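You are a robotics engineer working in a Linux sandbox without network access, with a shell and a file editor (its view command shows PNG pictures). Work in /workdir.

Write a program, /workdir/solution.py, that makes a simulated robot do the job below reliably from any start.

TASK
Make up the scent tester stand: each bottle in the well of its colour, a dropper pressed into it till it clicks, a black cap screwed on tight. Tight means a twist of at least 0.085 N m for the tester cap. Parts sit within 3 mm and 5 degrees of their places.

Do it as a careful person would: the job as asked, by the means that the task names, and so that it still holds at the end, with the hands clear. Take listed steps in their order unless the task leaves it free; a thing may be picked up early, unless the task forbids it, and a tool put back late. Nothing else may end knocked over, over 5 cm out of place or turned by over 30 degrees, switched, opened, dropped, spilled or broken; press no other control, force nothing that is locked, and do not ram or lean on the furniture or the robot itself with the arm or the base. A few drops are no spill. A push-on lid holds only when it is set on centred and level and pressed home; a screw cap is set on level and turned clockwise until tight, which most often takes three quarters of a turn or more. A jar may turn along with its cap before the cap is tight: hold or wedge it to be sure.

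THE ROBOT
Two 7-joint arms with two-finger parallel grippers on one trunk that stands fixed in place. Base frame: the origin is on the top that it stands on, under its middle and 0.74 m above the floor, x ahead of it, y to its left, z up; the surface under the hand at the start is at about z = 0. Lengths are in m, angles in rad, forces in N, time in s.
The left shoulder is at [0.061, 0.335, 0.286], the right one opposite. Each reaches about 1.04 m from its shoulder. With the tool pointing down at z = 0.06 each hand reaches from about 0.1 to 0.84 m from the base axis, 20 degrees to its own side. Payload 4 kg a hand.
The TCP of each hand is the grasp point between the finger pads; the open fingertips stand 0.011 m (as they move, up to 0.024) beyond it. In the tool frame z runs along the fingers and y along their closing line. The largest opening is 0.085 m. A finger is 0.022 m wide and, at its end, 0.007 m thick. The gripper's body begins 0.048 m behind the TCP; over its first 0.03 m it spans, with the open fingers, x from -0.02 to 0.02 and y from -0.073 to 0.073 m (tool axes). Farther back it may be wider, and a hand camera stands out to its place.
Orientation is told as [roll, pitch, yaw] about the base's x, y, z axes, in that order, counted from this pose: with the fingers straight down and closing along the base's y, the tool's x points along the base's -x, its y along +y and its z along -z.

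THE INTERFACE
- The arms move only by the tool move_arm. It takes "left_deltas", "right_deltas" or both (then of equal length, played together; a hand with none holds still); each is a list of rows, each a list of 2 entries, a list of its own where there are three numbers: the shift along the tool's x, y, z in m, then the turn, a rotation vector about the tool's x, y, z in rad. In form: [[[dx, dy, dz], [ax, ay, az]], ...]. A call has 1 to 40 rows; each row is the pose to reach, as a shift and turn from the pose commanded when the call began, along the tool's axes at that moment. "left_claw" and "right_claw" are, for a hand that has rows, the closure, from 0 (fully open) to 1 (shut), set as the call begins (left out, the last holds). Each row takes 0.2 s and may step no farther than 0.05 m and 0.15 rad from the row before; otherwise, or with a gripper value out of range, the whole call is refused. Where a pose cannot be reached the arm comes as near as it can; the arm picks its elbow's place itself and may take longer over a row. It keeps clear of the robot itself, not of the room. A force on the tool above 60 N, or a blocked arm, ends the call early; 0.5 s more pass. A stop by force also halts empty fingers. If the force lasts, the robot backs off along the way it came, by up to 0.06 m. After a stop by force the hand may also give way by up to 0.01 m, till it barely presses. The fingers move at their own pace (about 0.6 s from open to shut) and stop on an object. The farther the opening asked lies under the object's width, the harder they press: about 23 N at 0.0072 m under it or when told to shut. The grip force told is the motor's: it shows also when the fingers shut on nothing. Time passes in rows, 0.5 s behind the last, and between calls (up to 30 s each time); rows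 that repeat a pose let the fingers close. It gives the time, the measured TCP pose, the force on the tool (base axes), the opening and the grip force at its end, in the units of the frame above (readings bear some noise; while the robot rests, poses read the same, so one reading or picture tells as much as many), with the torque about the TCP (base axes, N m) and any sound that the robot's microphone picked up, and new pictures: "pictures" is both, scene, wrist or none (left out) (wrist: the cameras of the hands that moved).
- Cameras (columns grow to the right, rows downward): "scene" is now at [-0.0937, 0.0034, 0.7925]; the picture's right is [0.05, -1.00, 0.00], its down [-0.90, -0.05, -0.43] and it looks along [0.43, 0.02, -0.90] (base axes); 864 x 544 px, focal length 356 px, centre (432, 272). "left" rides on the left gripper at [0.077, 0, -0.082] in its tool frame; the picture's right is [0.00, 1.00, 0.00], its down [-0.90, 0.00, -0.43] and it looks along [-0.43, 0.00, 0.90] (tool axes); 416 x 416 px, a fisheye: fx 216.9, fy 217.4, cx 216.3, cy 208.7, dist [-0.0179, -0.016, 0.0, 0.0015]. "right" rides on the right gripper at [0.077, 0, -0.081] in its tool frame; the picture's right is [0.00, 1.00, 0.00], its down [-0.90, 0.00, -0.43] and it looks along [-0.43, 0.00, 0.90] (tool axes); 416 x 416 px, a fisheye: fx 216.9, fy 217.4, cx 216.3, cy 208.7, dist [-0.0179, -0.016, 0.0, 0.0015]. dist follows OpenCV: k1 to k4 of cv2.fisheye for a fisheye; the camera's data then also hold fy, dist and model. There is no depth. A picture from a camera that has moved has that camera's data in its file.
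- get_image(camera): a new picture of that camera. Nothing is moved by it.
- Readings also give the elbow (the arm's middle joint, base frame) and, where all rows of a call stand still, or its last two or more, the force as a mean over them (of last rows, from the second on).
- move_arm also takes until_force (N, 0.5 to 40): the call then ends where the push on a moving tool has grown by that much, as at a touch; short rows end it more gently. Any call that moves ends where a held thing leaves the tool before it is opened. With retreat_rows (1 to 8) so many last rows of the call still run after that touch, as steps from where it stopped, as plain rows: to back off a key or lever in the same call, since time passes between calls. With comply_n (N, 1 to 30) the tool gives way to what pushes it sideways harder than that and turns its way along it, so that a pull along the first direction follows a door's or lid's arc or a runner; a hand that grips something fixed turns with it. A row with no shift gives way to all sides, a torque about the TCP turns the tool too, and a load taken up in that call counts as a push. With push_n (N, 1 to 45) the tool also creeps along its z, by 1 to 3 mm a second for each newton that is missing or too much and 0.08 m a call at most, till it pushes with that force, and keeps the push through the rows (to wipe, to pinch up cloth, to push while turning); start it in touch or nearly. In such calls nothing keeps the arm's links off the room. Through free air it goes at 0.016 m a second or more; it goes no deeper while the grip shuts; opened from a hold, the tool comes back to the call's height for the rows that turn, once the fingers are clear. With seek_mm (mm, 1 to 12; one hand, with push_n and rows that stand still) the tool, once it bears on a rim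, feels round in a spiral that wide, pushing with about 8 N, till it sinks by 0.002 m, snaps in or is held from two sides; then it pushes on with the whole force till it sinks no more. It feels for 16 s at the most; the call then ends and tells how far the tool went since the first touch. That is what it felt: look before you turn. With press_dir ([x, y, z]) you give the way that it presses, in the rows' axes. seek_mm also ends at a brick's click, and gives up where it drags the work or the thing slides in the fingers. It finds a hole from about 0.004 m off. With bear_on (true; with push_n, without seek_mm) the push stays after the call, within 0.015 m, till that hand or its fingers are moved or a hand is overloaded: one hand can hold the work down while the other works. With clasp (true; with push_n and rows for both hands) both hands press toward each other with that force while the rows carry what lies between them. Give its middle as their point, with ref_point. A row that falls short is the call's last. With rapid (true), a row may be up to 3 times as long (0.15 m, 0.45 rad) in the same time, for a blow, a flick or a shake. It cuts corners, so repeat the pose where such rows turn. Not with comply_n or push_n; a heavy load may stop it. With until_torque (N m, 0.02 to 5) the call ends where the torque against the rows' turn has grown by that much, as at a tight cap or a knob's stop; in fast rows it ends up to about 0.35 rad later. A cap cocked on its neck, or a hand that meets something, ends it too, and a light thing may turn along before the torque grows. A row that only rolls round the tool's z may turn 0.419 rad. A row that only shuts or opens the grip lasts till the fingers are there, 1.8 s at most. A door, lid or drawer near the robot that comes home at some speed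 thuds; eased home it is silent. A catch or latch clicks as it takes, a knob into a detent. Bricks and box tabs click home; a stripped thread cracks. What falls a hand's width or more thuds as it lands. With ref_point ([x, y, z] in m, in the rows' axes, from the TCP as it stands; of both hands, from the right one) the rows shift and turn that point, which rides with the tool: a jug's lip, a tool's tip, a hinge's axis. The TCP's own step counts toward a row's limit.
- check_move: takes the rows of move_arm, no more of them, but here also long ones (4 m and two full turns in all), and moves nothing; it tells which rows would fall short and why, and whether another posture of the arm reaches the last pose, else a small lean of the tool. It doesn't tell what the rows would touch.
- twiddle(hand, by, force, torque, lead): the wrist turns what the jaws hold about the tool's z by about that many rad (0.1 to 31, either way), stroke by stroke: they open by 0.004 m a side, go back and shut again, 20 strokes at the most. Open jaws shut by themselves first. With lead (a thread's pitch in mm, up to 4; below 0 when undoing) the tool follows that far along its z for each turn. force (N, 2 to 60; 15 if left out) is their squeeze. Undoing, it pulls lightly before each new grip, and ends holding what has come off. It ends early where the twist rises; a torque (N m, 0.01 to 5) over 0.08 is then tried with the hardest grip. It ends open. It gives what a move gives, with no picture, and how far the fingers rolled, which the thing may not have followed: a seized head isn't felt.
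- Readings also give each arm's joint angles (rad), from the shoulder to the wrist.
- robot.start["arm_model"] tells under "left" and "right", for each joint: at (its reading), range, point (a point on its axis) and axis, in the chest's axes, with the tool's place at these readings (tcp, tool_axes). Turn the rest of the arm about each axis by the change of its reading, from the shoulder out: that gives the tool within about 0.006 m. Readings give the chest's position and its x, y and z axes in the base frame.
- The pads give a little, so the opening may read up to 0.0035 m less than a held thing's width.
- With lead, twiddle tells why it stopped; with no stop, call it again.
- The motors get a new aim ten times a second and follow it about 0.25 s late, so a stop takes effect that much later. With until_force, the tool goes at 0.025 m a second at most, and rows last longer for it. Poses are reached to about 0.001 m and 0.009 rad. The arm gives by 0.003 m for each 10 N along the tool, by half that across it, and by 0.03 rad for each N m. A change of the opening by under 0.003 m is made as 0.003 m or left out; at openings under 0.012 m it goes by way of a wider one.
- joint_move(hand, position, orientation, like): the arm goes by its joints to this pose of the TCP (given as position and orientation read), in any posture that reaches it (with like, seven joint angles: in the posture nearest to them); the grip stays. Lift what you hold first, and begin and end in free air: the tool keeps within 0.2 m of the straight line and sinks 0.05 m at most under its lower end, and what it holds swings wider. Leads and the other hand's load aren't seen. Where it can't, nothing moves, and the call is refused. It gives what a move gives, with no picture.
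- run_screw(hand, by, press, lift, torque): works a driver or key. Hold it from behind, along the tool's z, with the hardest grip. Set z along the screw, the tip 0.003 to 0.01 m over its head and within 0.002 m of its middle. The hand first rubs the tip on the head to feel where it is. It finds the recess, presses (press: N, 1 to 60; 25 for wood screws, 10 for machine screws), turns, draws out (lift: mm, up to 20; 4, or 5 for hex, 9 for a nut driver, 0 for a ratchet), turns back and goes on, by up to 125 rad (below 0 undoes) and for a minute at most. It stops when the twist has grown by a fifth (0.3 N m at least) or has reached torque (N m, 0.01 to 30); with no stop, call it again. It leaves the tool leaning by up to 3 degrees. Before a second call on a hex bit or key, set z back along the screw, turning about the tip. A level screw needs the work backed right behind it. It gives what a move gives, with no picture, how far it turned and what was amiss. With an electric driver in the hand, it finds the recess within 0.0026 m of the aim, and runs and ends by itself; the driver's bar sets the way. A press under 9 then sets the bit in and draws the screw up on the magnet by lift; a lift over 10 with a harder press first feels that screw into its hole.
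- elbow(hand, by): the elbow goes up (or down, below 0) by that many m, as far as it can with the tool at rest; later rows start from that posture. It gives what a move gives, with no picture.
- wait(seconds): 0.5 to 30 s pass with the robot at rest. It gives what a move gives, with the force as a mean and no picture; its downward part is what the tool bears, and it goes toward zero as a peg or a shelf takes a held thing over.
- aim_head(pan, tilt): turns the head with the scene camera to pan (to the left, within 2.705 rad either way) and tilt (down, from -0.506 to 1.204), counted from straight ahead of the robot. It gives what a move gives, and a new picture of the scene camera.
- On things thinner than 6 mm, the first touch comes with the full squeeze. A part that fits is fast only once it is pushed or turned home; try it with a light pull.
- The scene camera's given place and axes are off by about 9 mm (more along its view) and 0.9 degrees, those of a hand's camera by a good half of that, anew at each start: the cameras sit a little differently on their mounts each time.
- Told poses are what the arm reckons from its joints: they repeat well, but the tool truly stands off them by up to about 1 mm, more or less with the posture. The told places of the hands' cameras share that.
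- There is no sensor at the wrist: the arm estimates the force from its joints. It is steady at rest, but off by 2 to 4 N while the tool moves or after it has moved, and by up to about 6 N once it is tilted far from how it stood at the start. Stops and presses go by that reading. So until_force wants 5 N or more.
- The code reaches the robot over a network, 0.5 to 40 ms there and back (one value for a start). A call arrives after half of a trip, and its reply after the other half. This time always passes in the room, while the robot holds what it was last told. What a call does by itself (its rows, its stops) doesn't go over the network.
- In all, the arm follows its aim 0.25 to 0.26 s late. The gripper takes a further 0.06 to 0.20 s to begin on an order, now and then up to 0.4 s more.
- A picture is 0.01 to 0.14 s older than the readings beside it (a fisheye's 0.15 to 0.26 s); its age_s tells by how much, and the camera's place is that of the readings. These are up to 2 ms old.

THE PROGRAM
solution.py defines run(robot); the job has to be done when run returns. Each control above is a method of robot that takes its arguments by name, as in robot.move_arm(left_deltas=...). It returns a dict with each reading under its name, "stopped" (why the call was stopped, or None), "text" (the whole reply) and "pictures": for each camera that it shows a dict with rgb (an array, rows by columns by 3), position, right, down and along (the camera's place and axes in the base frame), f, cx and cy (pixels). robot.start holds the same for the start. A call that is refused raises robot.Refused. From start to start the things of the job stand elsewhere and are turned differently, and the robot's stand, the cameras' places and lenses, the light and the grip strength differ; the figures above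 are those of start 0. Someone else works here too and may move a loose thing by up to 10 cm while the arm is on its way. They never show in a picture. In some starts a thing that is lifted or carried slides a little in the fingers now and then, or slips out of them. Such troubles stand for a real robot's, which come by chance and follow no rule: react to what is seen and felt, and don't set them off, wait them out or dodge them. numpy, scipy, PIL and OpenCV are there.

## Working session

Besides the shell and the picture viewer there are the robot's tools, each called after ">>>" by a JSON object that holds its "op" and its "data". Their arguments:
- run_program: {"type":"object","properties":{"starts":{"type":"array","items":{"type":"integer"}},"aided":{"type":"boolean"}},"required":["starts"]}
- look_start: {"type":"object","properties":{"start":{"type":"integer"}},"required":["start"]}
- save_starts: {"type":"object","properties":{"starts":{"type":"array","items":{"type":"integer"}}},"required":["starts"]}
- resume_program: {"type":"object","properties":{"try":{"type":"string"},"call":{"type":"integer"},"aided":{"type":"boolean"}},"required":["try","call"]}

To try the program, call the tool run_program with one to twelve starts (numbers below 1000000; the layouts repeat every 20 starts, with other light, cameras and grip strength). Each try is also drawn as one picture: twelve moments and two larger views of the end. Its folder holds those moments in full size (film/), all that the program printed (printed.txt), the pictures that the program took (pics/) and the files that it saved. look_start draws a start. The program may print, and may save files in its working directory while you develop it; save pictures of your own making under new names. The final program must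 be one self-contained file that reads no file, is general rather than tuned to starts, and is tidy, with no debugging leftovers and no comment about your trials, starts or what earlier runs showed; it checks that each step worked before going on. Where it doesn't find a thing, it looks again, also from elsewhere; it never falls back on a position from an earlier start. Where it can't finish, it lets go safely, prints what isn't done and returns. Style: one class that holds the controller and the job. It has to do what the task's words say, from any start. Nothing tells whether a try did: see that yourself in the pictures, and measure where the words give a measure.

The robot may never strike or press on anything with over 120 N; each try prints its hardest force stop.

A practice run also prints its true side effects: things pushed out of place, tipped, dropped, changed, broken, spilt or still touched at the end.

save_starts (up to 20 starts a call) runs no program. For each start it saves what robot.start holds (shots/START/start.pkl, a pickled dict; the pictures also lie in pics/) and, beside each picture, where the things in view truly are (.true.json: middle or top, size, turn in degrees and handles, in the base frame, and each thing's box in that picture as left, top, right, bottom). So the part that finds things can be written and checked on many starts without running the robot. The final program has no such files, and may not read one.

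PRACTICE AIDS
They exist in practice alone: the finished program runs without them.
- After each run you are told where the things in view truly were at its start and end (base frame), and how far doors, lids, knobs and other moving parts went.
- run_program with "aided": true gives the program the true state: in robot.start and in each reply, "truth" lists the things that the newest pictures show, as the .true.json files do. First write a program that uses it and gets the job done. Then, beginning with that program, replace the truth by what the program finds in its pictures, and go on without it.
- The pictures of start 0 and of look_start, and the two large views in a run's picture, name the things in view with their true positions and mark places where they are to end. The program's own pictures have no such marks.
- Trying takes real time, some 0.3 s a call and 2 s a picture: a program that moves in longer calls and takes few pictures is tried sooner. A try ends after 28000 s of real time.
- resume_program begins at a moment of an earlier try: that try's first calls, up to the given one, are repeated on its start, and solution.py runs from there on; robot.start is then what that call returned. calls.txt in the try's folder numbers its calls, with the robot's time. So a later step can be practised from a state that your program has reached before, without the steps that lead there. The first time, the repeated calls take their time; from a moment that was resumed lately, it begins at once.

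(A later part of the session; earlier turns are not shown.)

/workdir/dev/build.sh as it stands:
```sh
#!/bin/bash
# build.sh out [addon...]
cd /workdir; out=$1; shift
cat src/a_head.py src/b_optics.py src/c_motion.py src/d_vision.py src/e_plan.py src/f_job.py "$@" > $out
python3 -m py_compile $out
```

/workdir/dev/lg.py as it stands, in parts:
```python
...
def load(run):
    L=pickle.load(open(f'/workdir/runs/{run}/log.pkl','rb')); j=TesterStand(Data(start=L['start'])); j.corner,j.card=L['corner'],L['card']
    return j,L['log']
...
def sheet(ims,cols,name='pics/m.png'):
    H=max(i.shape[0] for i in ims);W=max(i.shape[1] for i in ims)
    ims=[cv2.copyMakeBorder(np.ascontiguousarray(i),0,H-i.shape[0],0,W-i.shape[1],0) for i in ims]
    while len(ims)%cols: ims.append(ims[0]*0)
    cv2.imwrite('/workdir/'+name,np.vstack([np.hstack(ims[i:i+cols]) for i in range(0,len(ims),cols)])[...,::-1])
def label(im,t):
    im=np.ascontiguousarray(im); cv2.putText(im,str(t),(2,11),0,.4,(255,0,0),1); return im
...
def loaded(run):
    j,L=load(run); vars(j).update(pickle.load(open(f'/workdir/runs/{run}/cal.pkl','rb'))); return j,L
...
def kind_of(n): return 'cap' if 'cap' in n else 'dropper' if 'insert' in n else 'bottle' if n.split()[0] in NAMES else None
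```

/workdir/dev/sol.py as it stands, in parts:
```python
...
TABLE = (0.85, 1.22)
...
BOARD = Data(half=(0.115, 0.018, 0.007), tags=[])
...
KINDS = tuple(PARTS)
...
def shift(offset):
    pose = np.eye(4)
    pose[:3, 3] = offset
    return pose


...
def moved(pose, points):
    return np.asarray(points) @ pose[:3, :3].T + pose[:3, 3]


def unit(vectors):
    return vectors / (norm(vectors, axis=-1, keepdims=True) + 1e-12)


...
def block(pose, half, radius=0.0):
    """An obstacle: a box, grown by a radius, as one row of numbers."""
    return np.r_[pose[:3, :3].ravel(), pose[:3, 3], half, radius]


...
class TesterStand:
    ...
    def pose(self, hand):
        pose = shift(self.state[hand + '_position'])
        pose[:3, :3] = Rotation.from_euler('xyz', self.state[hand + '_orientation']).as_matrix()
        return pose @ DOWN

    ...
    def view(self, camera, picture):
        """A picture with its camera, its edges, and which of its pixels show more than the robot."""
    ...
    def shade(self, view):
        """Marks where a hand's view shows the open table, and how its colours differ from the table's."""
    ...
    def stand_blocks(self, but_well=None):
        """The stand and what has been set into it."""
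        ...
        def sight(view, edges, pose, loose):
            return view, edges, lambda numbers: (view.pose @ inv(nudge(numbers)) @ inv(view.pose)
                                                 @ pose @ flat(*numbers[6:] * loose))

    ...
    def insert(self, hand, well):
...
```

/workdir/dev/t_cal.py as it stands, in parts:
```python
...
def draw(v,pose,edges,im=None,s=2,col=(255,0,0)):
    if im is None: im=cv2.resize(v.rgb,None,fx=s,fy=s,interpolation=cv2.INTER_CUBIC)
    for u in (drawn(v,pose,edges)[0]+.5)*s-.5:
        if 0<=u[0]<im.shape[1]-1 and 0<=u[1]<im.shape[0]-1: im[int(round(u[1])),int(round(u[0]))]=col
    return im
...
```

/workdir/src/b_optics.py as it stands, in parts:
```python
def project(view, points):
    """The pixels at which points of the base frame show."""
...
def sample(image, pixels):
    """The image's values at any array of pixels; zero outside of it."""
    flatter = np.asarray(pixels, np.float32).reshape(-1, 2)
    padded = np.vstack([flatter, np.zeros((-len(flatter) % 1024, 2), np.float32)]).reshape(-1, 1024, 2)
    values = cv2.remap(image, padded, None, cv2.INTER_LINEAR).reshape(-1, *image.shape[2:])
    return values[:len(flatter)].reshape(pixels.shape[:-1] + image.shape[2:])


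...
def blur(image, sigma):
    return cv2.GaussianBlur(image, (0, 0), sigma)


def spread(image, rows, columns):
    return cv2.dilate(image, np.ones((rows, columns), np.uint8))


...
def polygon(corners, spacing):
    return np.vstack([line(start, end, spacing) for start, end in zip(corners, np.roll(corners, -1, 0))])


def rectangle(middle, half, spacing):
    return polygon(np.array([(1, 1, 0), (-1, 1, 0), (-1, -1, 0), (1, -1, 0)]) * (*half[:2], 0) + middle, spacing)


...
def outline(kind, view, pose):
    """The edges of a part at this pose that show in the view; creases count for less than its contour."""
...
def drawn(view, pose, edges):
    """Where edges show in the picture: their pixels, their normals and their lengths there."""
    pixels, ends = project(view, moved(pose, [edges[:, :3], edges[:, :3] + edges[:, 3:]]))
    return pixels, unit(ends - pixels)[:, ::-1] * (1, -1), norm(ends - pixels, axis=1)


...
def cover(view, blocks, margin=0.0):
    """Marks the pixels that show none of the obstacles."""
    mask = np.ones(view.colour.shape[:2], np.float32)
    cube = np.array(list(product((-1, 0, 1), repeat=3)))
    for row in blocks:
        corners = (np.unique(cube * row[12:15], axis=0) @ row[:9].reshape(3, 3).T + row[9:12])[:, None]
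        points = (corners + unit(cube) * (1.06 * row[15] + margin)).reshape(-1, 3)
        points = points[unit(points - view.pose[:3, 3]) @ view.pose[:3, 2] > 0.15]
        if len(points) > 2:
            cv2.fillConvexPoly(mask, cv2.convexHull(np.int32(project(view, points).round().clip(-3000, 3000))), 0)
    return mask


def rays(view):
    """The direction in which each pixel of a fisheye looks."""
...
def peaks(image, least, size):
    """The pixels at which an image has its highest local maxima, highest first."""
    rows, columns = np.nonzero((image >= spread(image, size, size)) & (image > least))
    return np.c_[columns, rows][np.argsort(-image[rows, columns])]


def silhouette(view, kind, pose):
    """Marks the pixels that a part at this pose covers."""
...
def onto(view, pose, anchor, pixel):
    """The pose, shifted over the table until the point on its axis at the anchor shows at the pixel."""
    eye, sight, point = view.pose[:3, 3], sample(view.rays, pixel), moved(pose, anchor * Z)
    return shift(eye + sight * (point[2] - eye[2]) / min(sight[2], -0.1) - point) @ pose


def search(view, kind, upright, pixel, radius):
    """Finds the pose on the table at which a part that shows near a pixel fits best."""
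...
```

View /workdir/pics/m.png

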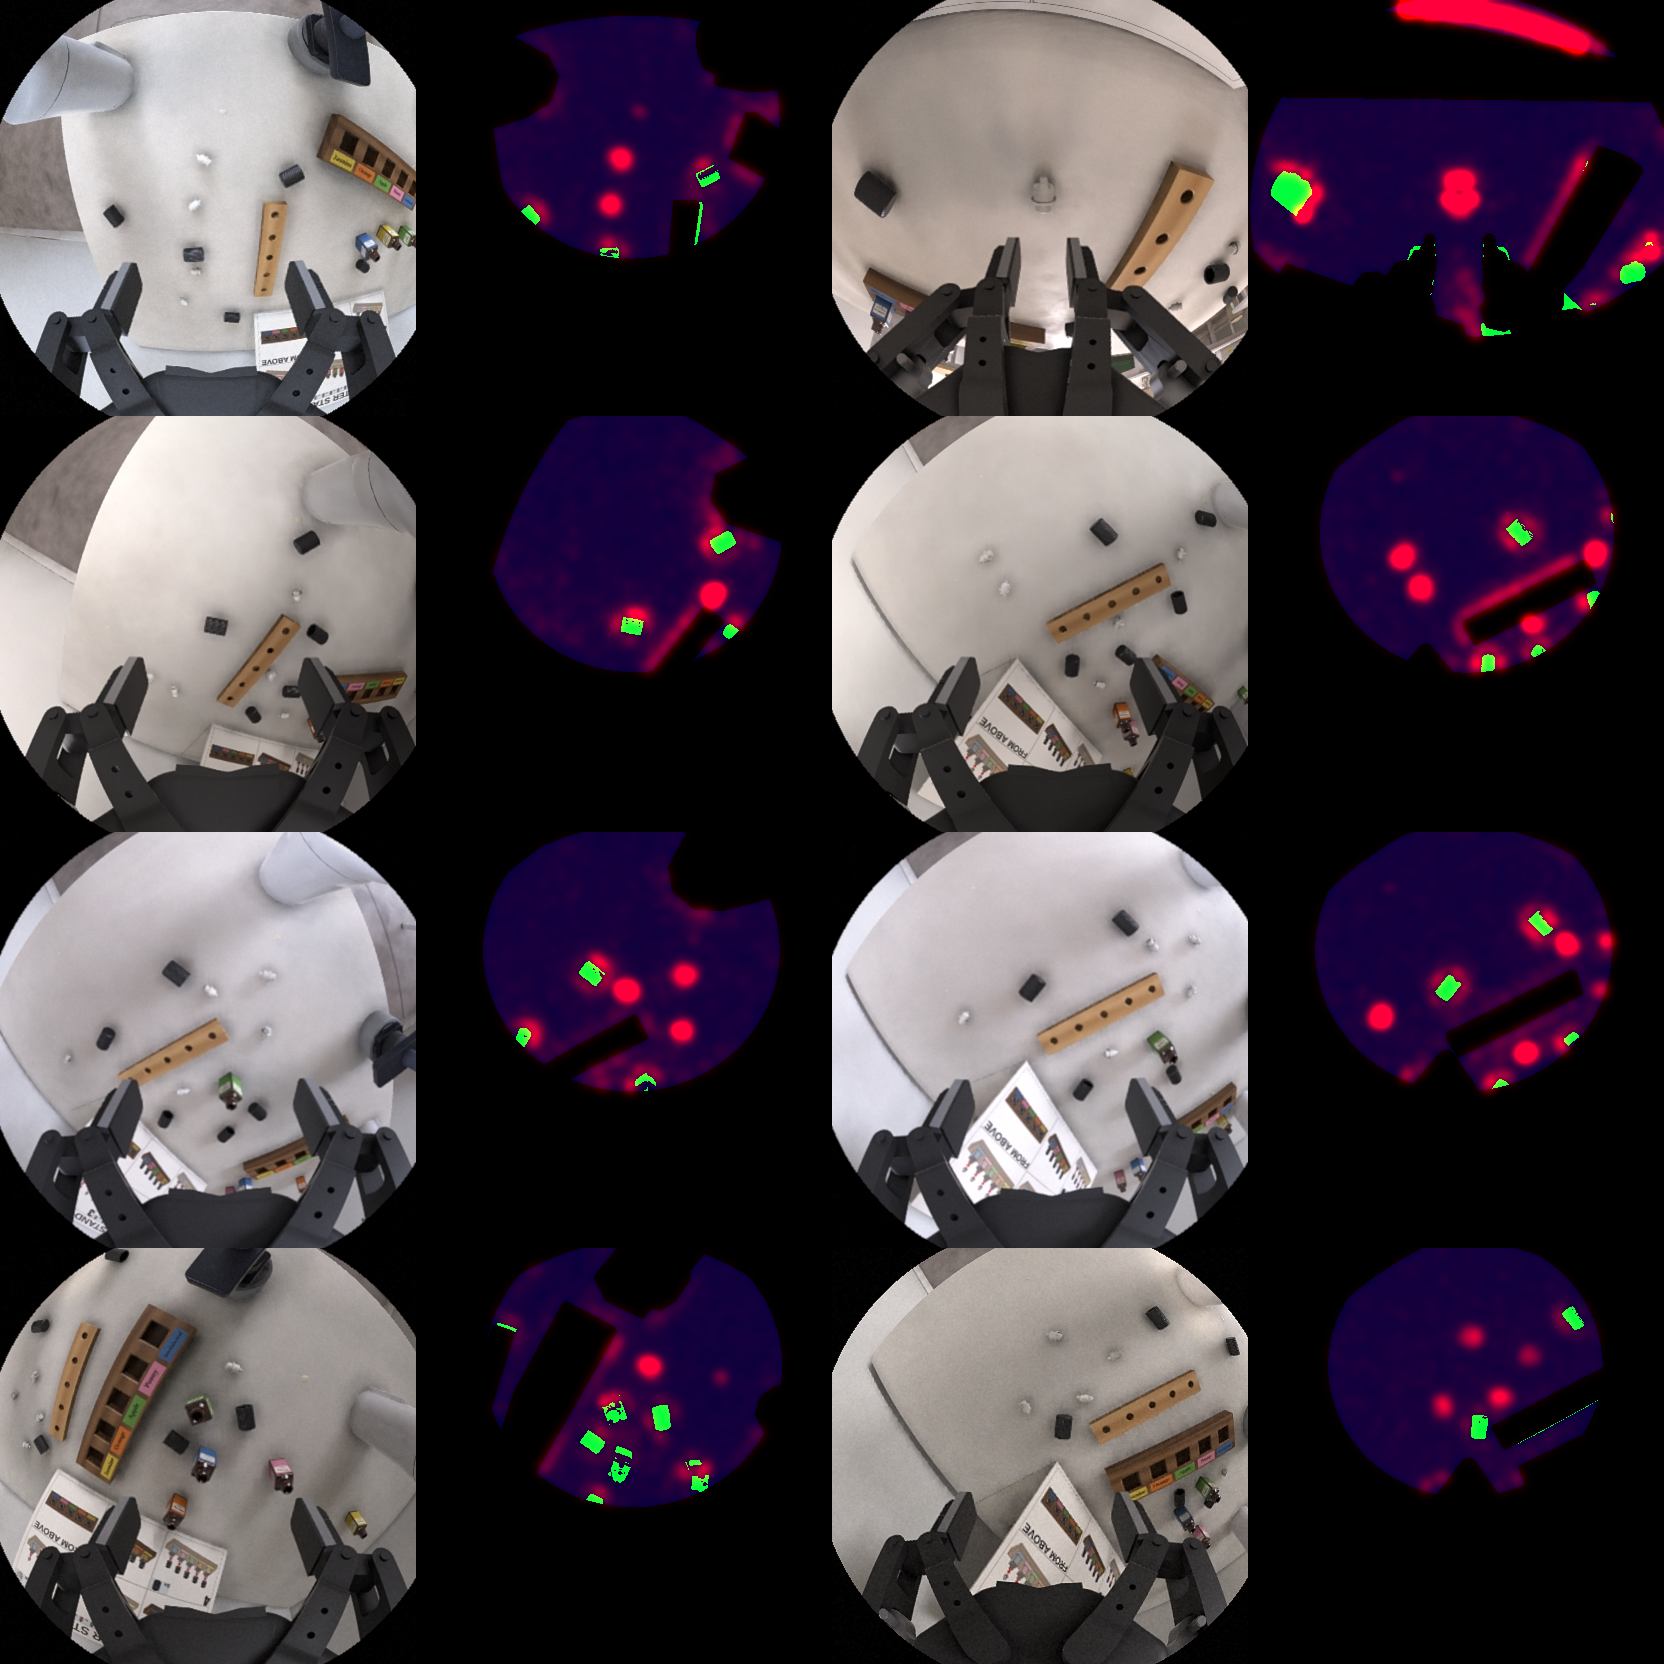

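```bash
cd /workdir; python3 - <<'E'
s=open('src/b_optics.py').read()
old=s[s.index('    for row in blocks:\n        corners'):s.index('    return mask\n\n\ndef rays')]
new='''    for row in blocks:
        pieces = np.int32(row[12:15] / 0.04) + 1
        half = row[12:15] / pieces
        for middle in product(*[range(1 - count, count, 2) for count in pieces]):
            corners = (np.unique((cube + middle) * half, axis=0) @ row[:9].reshape(3, 3).T + row[9:12])[:, None]
            points = (corners + unit(cube) * (1.06 * row[15] + margin)).reshape(-1, 3)
            points = points[unit(points - view.pose[:3, 3]) @ view.pose[:3, 2] > 0.15]
            if len(points) > 2:
                cv2.fillConvexPoly(mask, cv2.convexHull(np.int32(project(view, points).round().clip(-3000, 3000))), 0)
'''
s=s.replace(old,new)
open('src/b_optics.py','w').write(s)
E
dev/build.sh dev/sol.py; cd dev
cat > t_seed.py <<'E'
from lg import *
import time
r=sys.argv[1]; j,L=loaded(r); R=[]
for i,e in enumerate(L):
    if e['tag'] not in('look_at','close_in') or (i>44 and i%3): continue
    t0=time.time(); v=view(j,e); j.shade(v); t1=time.time()
    free=v.table*cover(v,j.stand_blocks()+[block(j.board@shift(BOARD.half[2]*Z),BOARD.half)],0.003)*(v.range<.45)
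    T=[(kind_of(t['name']),np.array(t['centre']),t) for t in e['truth'] if kind_of(t['name']) and t['centre'][2]<.043]
    def truth(s):
        c=[(norm(c-s.pose[:3,3]),k,t) for k,c,t in T]
        return min(c,key=lambda x:x[0]) if c else (9,None,None)
    dark=np.uint8((blur(v.tone.mean(2),1)<-.6)*free)
    depth=cv2.distanceTransform(cv2.morphologyEx(dark,cv2.MORPH_CLOSE,np.ones((3,3))),cv2.DIST_L2,5)*v.range/v.focal[0]
    done=np.zeros_like(free)
    for u in peaks(blur(depth,1),.005,9):
        if done[u[1],u[0]]: continue
        H=[]
        for k,up in product(('bottle','cap'),(True,False)):
            s=search(v,k,up,u,int(v.focal[0]*.012/v.range[u[1],u[0]])+2); m=silhouette(v,k,s.pose)*v.clear
            s.up=up; s.area=m.sum(); s.fill=((1-v.pale)*m).sum()/(m.sum()+1); s.dark=(dark*m).sum()/(m.sum()+1); s.free=(free*m).sum()/(m.sum()+1)
            s.err,s.tk,s.t=truth(s); s.m=m; H.append(s)
        good=[s for s in H if s.err<.006 and s.tk==s.kind]
        if good: done=np.maximum(done,spread(good[0].m,5,5))
        for s in H: del s.m
        R.append(Data(i=i,u=u,type='dark',H=H,depth=depth[u[1],u[0]]))
    t2=time.time()
    pale=cv2.erode(v.pale*free*(1-done),np.ones((7,7)))
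    band=(blur(v.grey*pale,1)/(blur(pale,1)+1e-3)-blur(v.grey*pale,2.5)/(blur(pale,2.5)+1e-3))*pale
    en=np.sqrt(blur(band**2,4)); n=np.median(en[pale>0]); done=done*0
    for u in peaks(en*pale/n,2.2,15)[:12]:
        if done[u[1],u[0]]: continue
        s=search(v,'dropper',False,u,int(v.focal[0]*.008/v.range[u[1],u[0]])+2); s.err,s.tk,s.t=truth(s); m=silhouette(v,'dropper',s.pose)
        s.free=(free*v.pale*m).sum()/(m.sum()+1); s.chroma=np.ptp((v.tone*m[...,None]).sum((0,1)))/(m.sum()+1)
        if s.err<.006 and s.tk=='dropper': done=np.maximum(done,spread(m,9,9))
        R.append(Data(i=i,u=u,type='pale',H=[s],energy=en[u[1],u[0]],noise=n))
    for k,c,t in T:
        u=project(v,c)
        if sample(cv2.erode(free,np.ones((11,11))),u)>.99: R.append(Data(i=i,u=u,type='true',kind=k,c=c,d=norm(c-v.pose[:3,3]),name=t['name']))
print(r,t1-t0,t2-t1,time.time()-t2)
pickle.dump(R,open(f'/tmp/seed_{r}.pkl','wb'))
E
export OMP_NUM_THREADS=1; time ( (python3 t_seed.py 011_start0; python3 t_seed.py 011_start19) & (python3 t_seed.py 011_start1; python3 t_seed.py 011_start15); wait)
```

```text
Traceback (most recent call last):
  File "/workdir/dev/t_seed.py", line 19, in <module>
    s=search(v,k,up,u,int(v.focal[0]*.012/v.range[u[1],u[0]])+2); m=silhouette(v,k,s.pose)*v.clear
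  File "/workdir/dev/sol.py", line 479, in search
    found = [settle(view, kind, onto(view, poses[index], anchor, pixel + shifts[index]))
             ~~~~~~^^^^^^^^^^^^^^^^^^^^^^^^^^^^^^^^^^^^^^^^^^^^^^^^^^^^^^^^^^^^^^^^^^^^^
  File "/workdir/dev/sol.py", line 492, in settle
    pose = place(fit([(view, kind, place)], (0.003, 0.003, 0.15), (2.5, 1.5, 1)))
                 ~~~^^^^^^^^^^^^^^^^^^^^^^^^^^^^^^^^^^^^^^^^^^^^^^^^^^^^^^^^^^^^
  File "/workdir/dev/sol.py", line 358, in fit
    pixels, normals, misses, weights = matches(view, pose, edges, reach, slide)
                                       ~~~~~~~^^^^^^^^^^^^^^^^^^^^^^^^^^^^^^^^^
  File "/workdir/dev/sol.py", line 338, in matches
    start = shifts[(response(view.soft, pixels + shifts, normals) @ lengths).argmax()]
                    ~~~~~~~~^^^^^^^^^^^^^^^^^^^^^^^^^^^^^^^^^^^^^
  File "/workdir/dev/sol.py", line 323, in response
    values, (x, y) = sample(field, pixels), np.moveaxis(normals, -1, 0)
                     ~~~~~~^^^^^^^^^^^^^^^
  File "/workdir/dev/sol.py", line 209, in sample
    values = cv2.remap(image, padded, None, cv2.INTER_LINEAR).reshape(-1, *image.shape[2:])
             ~~~~~~~~~^^^^^^^^^^^^^^^^^^^^^^^^^^^^^^^^^^^^^^^
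cv2.error: OpenCV(4.12.0) /io/opencv/modules/imgproc/src/imgwarp.cpp:1703: error: (-215:Assertion failed) !_map1.empty() in function 'remap'

Traceback (most recent call last):
  File "/workdir/dev/t_seed.py", line 19, in <module>
    s=search(v,k,up,u,int(v.focal[0]*.012/v.range[u[1],u[0]])+2); m=silhouette(v,k,s.pose)*v.clear
  File "/workdir/dev/sol.py", line 479, in search
    found = [settle(view, kind, onto(view, poses[index], anchor, pixel + shifts[index]))
             ~~~~~~^^^^^^^^^^^^^^^^^^^^^^^^^^^^^^^^^^^^^^^^^^^^^^^^^^^^^^^^^^^^^^^^^^^^^
  File "/workdir/dev/sol.py", line 492, in settle
    pose = place(fit([(view, kind, place)], (0.003, 0.003, 0.15), (2.5, 1.5, 1)))
                 ~~~^^^^^^^^^^^^^^^^^^^^^^^^^^^^^^^^^^^^^^^^^^^^^^^^^^^^^^^^^^^^
  File "/workdir/dev/sol.py", line 358, in fit
    pixels, normals, misses, weights = matches(view, pose, edges, reach, slide)
                                       ~~~~~~~^^^^^^^^^^^^^^^^^^^^^^^^^^^^^^^^^
  File "/workdir/dev/sol.py", line 338, in matches
    start = shifts[(response(view.soft, pixels + shifts, normals) @ lengths).argmax()]
                    ~~~~~~~~^^^^^^^^^^^^^^^^^^^^^^^^^^^^^^^^^^^^^
  File "/workdir/dev/sol.py", line 323, in response
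    values, (x, y) = sample(field, pixels), np.moveaxis(normals, -1, 0)
                     ~~~~~~^^^^^^^^^^^^^^^
  File "/workdir/dev/sol.py", line 209, in sample
    values = cv2.remap(image, padded, None, cv2.INTER_LINEAR).reshape(-1, *image.shape[2:])
             ~~~~~~~~~^^^^^^^^^^^^^^^^^^^^^^^^^^^^^^^^^^^^^^^
cv2.error: OpenCV(4.12.0) /io/opencv/modules/imgproc/src/imgwarp.cpp:1703: error: (-215:Assertion failed) !_map1.empty() in function 'remap'

Traceback (most recent call last):
  File "/workdir/dev/t_seed.py", line 19, in <module>
    s=search(v,k,up,u,int(v.focal[0]*.012/v.range[u[1],u[0]])+2); m=silhouette(v,k,s.pose)*v.clear
  File "/workdir/dev/sol.py", line 479, in search
    found = [settle(view, kind, onto(view, poses[index], anchor, pixel + shifts[index]))
             ~~~~~~^^^^^^^^^^^^^^^^^^^^^^^^^^^^^^^^^^^^^^^^^^^^^^^^^^^^^^^^^^^^^^^^^^^^^
  File "/workdir/dev/sol.py", line 492, in settle
    pose = place(fit([(view, kind, place)], (0.003, 0.003, 0.15), (2.5, 1.5, 1)))
                 ~~~^^^^^^^^^^^^^^^^^^^^^^^^^^^^^^^^^^^^^^^^^^^^^^^^^^^^^^^^^^^^
  File "/workdir/dev/sol.py", line 358, in fit
    pixels, normals, misses, weights = matches(view, pose, edges, reach, slide)
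                                       ~~~~~~~^^^^^^^^^^^^^^^^^^^^^^^^^^^^^^^^^
  File "/workdir/dev/sol.py", line 338, in matches
    start = shifts[(response(view.soft, pixels + shifts, normals) @ lengths).argmax()]
                    ~~~~~~~~^^^^^^^^^^^^^^^^^^^^^^^^^^^^^^^^^^^^^
  File "/workdir/dev/sol.py", line 323, in response
    values, (x, y) = sample(field, pixels), np.moveaxis(normals, -1, 0)
                     ~~~~~~^^^^^^^^^^^^^^^
  File "/workdir/dev/sol.py", line 209, in sample
    values = cv2.remap(image, padded, None, cv2.INTER_LINEAR).reshape(-1, *image.shape[2:])
             ~~~~~~~~~^^^^^^^^^^^^^^^^^^^^^^^^^^^^^^^^^^^^^^^
cv2.error: OpenCV(4.12.0) /io/opencv/modules/imgproc/src/imgwarp.cpp:1703: error: (-215:Assertion failed) !_map1.empty() in function 'remap'

Traceback (most recent call last):
  File "/workdir/dev/t_seed.py", line 19, in <module>
    s=search(v,k,up,u,int(v.focal[0]*.012/v.range[u[1],u[0]])+2); m=silhouette(v,k,s.pose)*v.clear
  File "/workdir/dev/sol.py", line 479, in search
    found = [settle(view, kind, onto(view, poses[index], anchor, pixel + shifts[index]))
             ~~~~~~^^^^^^^^^^^^^^^^^^^^^^^^^^^^^^^^^^^^^^^^^^^^^^^^^^^^^^^^^^^^^^^^^^^^^
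  File "/workdir/dev/sol.py", line 492, in settle
    pose = place(fit([(view, kind, place)], (0.003, 0.003, 0.15), (2.5, 1.5, 1)))
                 ~~~^^^^^^^^^^^^^^^^^^^^^^^^^^^^^^^^^^^^^^^^^^^^^^^^^^^^^^^^^^^^
  File "/workdir/dev/sol.py", line 358, in fit
    pixels, normals, misses, weights = matches(view, pose, edges, reach, slide)
                                       ~~~~~~~^^^^^^^^^^^^^^^^^^^^^^^^^^^^^^^^^
  File "/workdir/dev/sol.py", line 338, in matches
    start = shifts[(response(view.soft, pixels + shifts, normals) @ lengths).argmax()]
                    ~~~~~~~~^^^^^^^^^^^^^^^^^^^^^^^^^^^^^^^^^^^^^
  File "/workdir/dev/sol.py", line 323, in response
    values, (x, y) = sample(field, pixels), np.moveaxis(normals, -1, 0)
                     ~~~~~~^^^^^^^^^^^^^^^
  File "/workdir/dev/sol.py", line 209, in sample
    values = cv2.remap(image, padded, None, cv2.INTER_LINEAR).reshape(-1, *image.shape[2:])
             ~~~~~~~~~^^^^^^^^^^^^^^^^^^^^^^^^^^^^^^^^^^^^^^^
cv2.error: OpenCV(4.12.0) /io/opencv/modules/imgproc/src/imgwarp.cpp:1703: error: (-215:Assertion failed) !_map1.empty() in function 'remap'


real	0m31.483s
user	0m42.342s
sys	0m0.260s
```

```bash
cd /workdir/dev; export OMP_NUM_THREADS=1; cat > /tmp/dbg.py <<'E'
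import sys,traceback,numpy as np
sys.argv=['t_seed.py','011_start0']; sys.path.insert(0,'/workdir/dev')
try: exec(open('t_seed.py').read())
except Exception as e:
    tb=e.__traceback__
    while tb:
        f=tb.tb_frame
        if f.f_code.co_name=='fit': print(f.f_locals['numbers'],f.f_locals['pose'],f.f_locals['shape'],f.f_locals['view'].pose,f.f_locals['reach'])
        if f.f_code.co_name=='search': print(f.f_locals['pixel'],f.f_locals['radius'],f.f_locals['upright'])
        tb=tb.tb_next
E
python3 /tmp/dbg.py
```

```text
[211   0] 11 True
[0. 0. 0.] [[ 0.80901699 -0.58778525  0.          0.21386597]
 [ 0.58778525  0.80901699  0.          0.09628972]
 [ 0.          0.          1.          0.22034998]
 [ 0.          0.          0.          1.        ]] bottle [[-0.99998698 -0.00335329  0.00384606  0.21386597]
 [-0.00135274  0.90099153  0.43383458  0.09628972]
 [-0.00492004  0.43382373 -0.90098433  0.24534998]
 [ 0.          0.          0.          1.        ]] 2.5
```

```bash
cd /workdir; python3 - <<'E'
s=open('src/b_optics.py').read()
s=s.replace("np.zeros((-len(flatter) % 1024, 2), np.float32)","np.zeros((1024 - len(flatter) % 1024, 2), np.float32)")
s=s.replace("""    eye, sight, point = view.pose[:3, 3], sample(view.rays, pixel), moved(pose, anchor * Z)
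    return shift(eye + sight * (point[2] - eye[2]) / min(sight[2], -0.1) - point) @ pose
""","""    eye, sight, point = view.pose[:3, 3], sample(view.rays, pixel.clip(0, len(view.rays) - 1)), moved(pose, anchor * Z)
    return shift((eye + sight * (point[2] - eye[2]) / min(sight[2], -0.1) - point) * (1, 1, 0)) @ pose
""")
open('src/b_optics.py','w').write(s)
E
dev/build.sh dev/sol.py; cd dev
export OMP_NUM_THREADS=1; time ( (python3 t_seed.py 011_start0; python3 t_seed.py 011_start19) 2>&1 | tail -3 & (python3 t_seed.py 011_start1; python3 t_seed.py 011_start15) 2>&1 | tail -3; wait)
```

```text
011_start0 0.1452925205230713 0.12096261978149414 1.1957066059112549
011_start19 0.1346127986907959 0.48882246017456055 1.2076168060302734
011_start1 0.14435291290283203 0.009947061538696289 1.3046033382415771
011_start15 0.13199353218078613 0.38707923889160156 1.1016502380371094
real	2m17.948s
user	4m21.333s
sys	0m0.600s
```

```bash
cd /workdir/dev; cat > t_seed2.py <<'E'
from lg import *
np.set_printoptions(precision=2,suppress=True,linewidth=170)
R=[]
for r in ('0','1','15','19'):
    for x in pickle.load(open(f'/tmp/seed_011_start{r}.pkl','rb')): x.r=r; R.append(x)
P=lambda a:np.percentile(a,[0,2,10,50,90,98,100]) if len(a) else None
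ok=lambda s:s.err<.006 and s.tk==s.kind
for k,up in product(('bottle','cap'),(True,False)):
    S=[s for x in R if x.type=='dark' for s in x.H if s.kind==k and s.up==up and s.share>.6]
    right=lambda s:ok(s) and (up==(s.t['centre'][2]>.016))
    G=[s for s in S if right(s)]; B=[s for s in S if not right(s)]
    print(k,up,len(G),len(B))
    for f in ('score','fill','dark'): print('  ',f,P([getattr(s,f) for s in G]),P([getattr(s,f) for s in B]))
for lo,hi in((0,.18),(.18,.3),(.3,.5)):
    S=[(x,x.H[0]) for x in R if x.type=='pale' and lo<x.H[0].distance<hi]
    G=[(x,s) for x,s in S if ok(s)]; B=[(x,s) for x,s in S if s.err>.015]
    print('dropper',lo,hi,len(G),len(B),len(S))
    for f in ('score','shading','rival','free','chroma'): print('  ',f,P([getattr(s,f) for x,s in G]),P([getattr(s,f) for x,s in B]))
    print('   en',P([x.energy/x.noise for x,s in G]),P([x.energy/x.noise for x,s in B]))
for k in KINDS:
    T=[x for x in R if x.type=='true' and x.kind==k and x.d<.42]
    miss=[x for x in T if not any(ok(s) and s.kind==k and norm(s.pose[:3,3]-x.c)<.006 for y in R if y.r==x.r and y.i==x.i and y.type!='true' for s in y.H)]
    print(k,len(T),'missed',[(x.r,x.i,x.u.round().tolist(),round(x.d,2)) for x in miss][:30],len(miss))
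E
python3 t_seed2.py | sed 's/np.float64//g'
```

```text
bottle True 186 353
   score [0.5  0.62 0.7  0.81 0.91 0.96 1.  ] [0.   0.06 0.11 0.22 0.34 0.45 0.51]
   fill [0.38 0.4  0.45 0.59 0.7  0.78 0.8 ] [0.03 0.06 0.13 0.32 0.5  0.61 0.71]
   dark [0.22 0.27 0.36 0.48 0.64 0.82 0.88] [0.02 0.06 0.1  0.33 0.51 0.63 0.75]
bottle False 5 497
   score [0.67 0.67 0.67 0.73 0.81 0.85 0.86] [0.08 0.15 0.2  0.3  0.43 0.53 0.76]
   fill [0.61 0.61 0.61 0.65 0.69 0.69 0.69] [0.02 0.08 0.22 0.37 0.57 0.76 0.98]
   dark [0.17 0.18 0.19 0.24 0.41 0.45 0.46] [0.03 0.07 0.16 0.37 0.52 0.66 0.99]
cap True 0 500
   score None [-0.04  0.18  0.31  0.5   0.74  1.16  1.47]
   fill None [0.08 0.16 0.45 0.66 0.86 0.94 1.  ]
   dark None [0.06 0.17 0.38 0.72 0.9  0.95 0.99]
cap False 250 240
   score [0.6  0.85 1.09 1.35 1.52 1.57 1.63] [0.32 0.35 0.47 0.67 0.82 0.95 1.06]
   fill [0.26 0.49 0.6  0.81 0.88 0.91 0.94] [0.04 0.19 0.48 0.67 0.91 0.97 1.  ]
   dark [0.31 0.44 0.68 0.86 0.93 0.95 0.98] [0.04 0.19 0.41 0.69 0.88 0.97 1.  ]
dropper 0 0.18 29 62 111
   score [0.22 0.25 0.28 0.51 0.69 0.78 0.81] [-0.02 -0.01  0.02  0.09  0.15  0.16  0.17]
   shading [0.06 0.06 0.08 0.18 0.38 0.46 0.47] [0.01 0.01 0.01 0.03 0.05 0.08 0.13]
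   rival [0.19 0.2  0.27 0.44 0.84 1.   1.  ] [0.49 0.5  0.66 0.89 0.98 1.   1.  ]
   free [0.77 0.83 0.99 1.   1.   1.   1.  ] [0.16 0.18 0.26 0.63 1.   1.   1.  ]
   chroma [0.   0.   0.   0.01 0.01 0.02 0.02] [0.   0.   0.   0.02 0.39 0.57 0.71]
   en [ 8.43  9.97 13.92 20.81 32.3  42.46 47.9 ] [ 2.48  3.3   3.56  6.16 11.01 15.63 16.68]
dropper 0.18 0.3 70 627 721
   score [0.01 0.09 0.16 0.33 0.5  0.69 0.84] [-0.1  -0.06 -0.03  0.05  0.15  0.25  0.49]
   shading [0.07 0.09 0.13 0.28 0.42 0.52 0.53] [0.01 0.02 0.03 0.05 0.11 0.15 0.37]
   rival [0.24 0.26 0.41 0.6  0.88 0.96 1.  ] [0.33 0.58 0.69 0.87 0.97 0.99 1.  ]
   free [0.47 0.5  0.94 1.   1.   1.   1.  ] [0.   0.12 0.37 0.76 1.   1.   1.  ]
   chroma [0.   0.   0.   0.01 0.02 0.03 0.04] [0.   0.   0.   0.02 0.23 0.43 0.73]
   en [ 2.82  7.04  9.92 16.77 26.43 32.08 33.38] [ 2.24  2.58  3.3   5.35 10.38 18.58 41.31]
dropper 0.3 0.5 113 770 895
   score [-0.11 -0.06  0.03  0.22  0.48  0.61  0.66] [-0.17 -0.1  -0.05  0.04  0.15  0.28  0.54]
   shading [0.1  0.14 0.23 0.38 0.51 0.59 0.61] [0.01 0.02 0.04 0.08 0.18 0.23 0.39]
   rival [0.39 0.41 0.53 0.71 0.92 0.97 1.  ] [0.46 0.62 0.72 0.88 0.98 0.99 1.  ]
   free [0.32 0.39 0.77 0.99 0.99 0.99 0.99] [0.01 0.21 0.43 0.88 0.99 0.99 0.99]
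   chroma [0.   0.   0.   0.01 0.02 0.04 0.04] [0.   0.   0.   0.02 0.12 0.22 0.43]
   en [ 4.5   5.24  7.48 14.17 23.54 26.88 35.19] [ 2.21  2.44  3.05  4.99 10.16 24.86 41.37]
bottle 187 missed [('0', 27, [241.0, 2.0], (0.24)), ('1', 11, [200.0, 3.0], (0.23)), ('15', 22, [38.0, 142.0], (0.34)), ('15', 42, [226.0, 237.0], (0.16)), ('19', 13, [409.0, 154.0], (0.35))] 5
dropper 186 missed [('1', 5, [348.0, 138.0], (0.39)), ('1', 63, [39.0, 301.0], (0.31)), ('1', 66, [397.0, 178.0], (0.4)), ('15', 63, [293.0, 96.0], (0.24)), ('15', 72, [362.0, 149.0], (0.15)), ('15', 84, [334.0, 233.0], (0.18)), ('15', 87, [305.0, 178.0], (0.28)), ('19', 9, [352.0, 223.0], (0.33))] 8
cap 222 missed [('0', 13, [44.0, 102.0], (0.32)), ('1', 69, [362.0, 101.0], (0.13))] 2
```

```bash
cd /workdir/dev; cat > t_seed3.py <<'E'
exec(open('t_seed2.py').read().split("for k,up in")[0])
S=[(x,x.H[0]) for x in R if x.type=='pale' and x.H[0].distance<.42]
f=lambda s:(s.shading/s.distance+1.5*s.score)/2
G=sorted([(x,s) for x,s in S if ok(s)],key=lambda a:f(a[1])); B=sorted([(x,s) for x,s in S if s.err>.015 and s.free>.85],key=lambda a:-f(a[1]))
print(P([f(s) for x,s in G]),P([f(s) for x,s in B]))
J={r:loaded('011_start'+r) for r in ('0','1','15','19')}
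ims=[]
for x,s in G[:16]+B[:32]:
    j,L=J[x.r]; v=view(j,L[x.i]); u=project(v,s.pose[:3,3]); Rr=int(217*.03/s.distance)
    im=cv2.resize(cv2.getRectSubPix(v.rgb,(2*Rr+1,2*Rr+1),tuple(map(float,u))),(180,180),interpolation=cv2.INTER_CUBIC); k=180/(2*Rr+1)
    for p in (drawn(v,s.pose,outline('dropper',v,s.pose))[0]-u)*k+90: im[int(p[1])%180,int(p[0])%180]=(0,0,255)
    label(im,f'{x.r}:{x.i} d{s.distance:.2f} f{f(s):.2f}'); cv2.putText(im,f'sh{s.shading:.2f} e{s.score:.2f} c{s.chroma:.2f}',(2,175),0,.4,(255,0,0),1); ims.append(im)
sheet(ims,8)
E
python3 t_seed3.py
```

```text
[0.18 0.32 0.45 0.73 1.2  1.63 1.99] [-0.09  0.02  0.06  0.16  0.32  0.48  0.72]
```

View /workdir/pics/m.png

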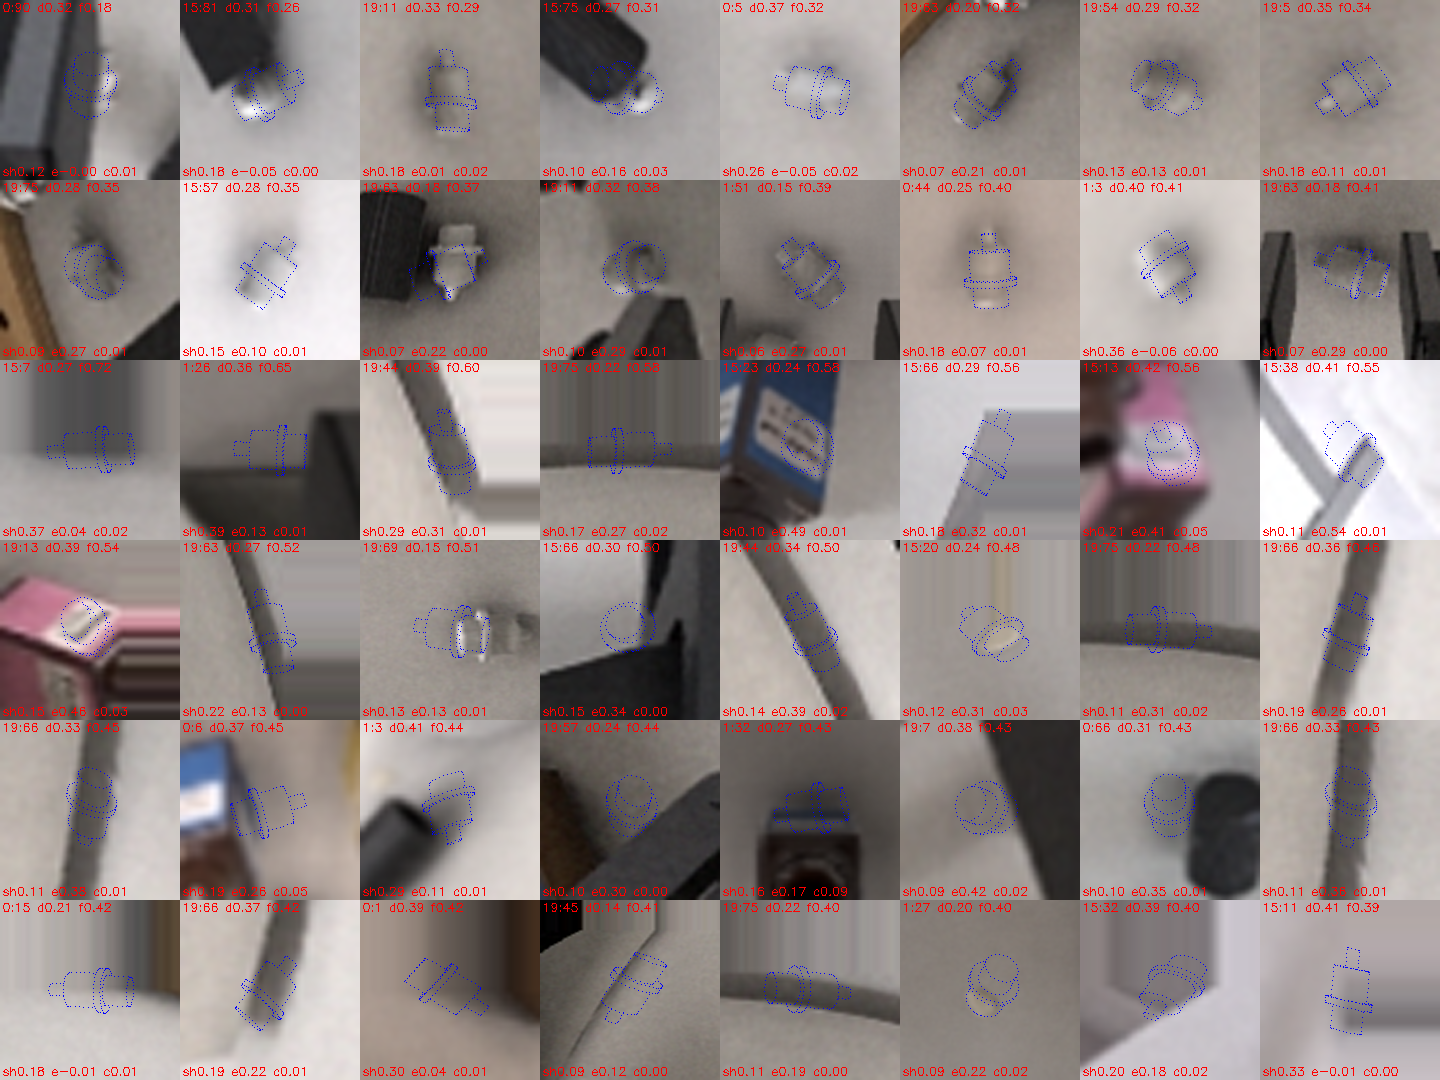

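```bash
cd /workdir/dev; cat > t_edge.py <<'E'
from t_cal import *
ims=[]
for r,I in (('19',(0,1,5,66)),('15',(0,1,5,66)),('1',(0,1,5,4)),('0',(0,1,5,4))):
    j,L=loaded('011_start'+r); print(r,j.corner,j.card[:2,3])
    for i in I:
        v=view(j,L[i]); j.shade(v)
        im=draw(v,shift([*(np.array(j.corner)-np.array(TABLE)/2),0]),rectangle(0*Z,np.array(TABLE)/2,.005),s=1)
        im=draw(v,j.card,polygon(np.array([(0,-.21,0),(0,.21,0),(0,.21,.3),(0,-.21,.3)]),.005),im,s=1,col=(0,0,255))
        ims.append(im)
sheet(ims,4)
E
python3 t_edge.py
```

```text
19 (np.float64(0.715000000000001), np.float64(0.6800000000000014)) [0.48 0.07]
15 (np.float64(0.7500000000000009), np.float64(0.6800000000000014)) [0.53 0.06]
1 (np.float64(0.820000000000001), np.float64(0.5650000000000014)) [ 0.58 -0.05]
0 (np.float64(0.795000000000001), np.float64(0.8050000000000016)) [0.57 0.14]
```

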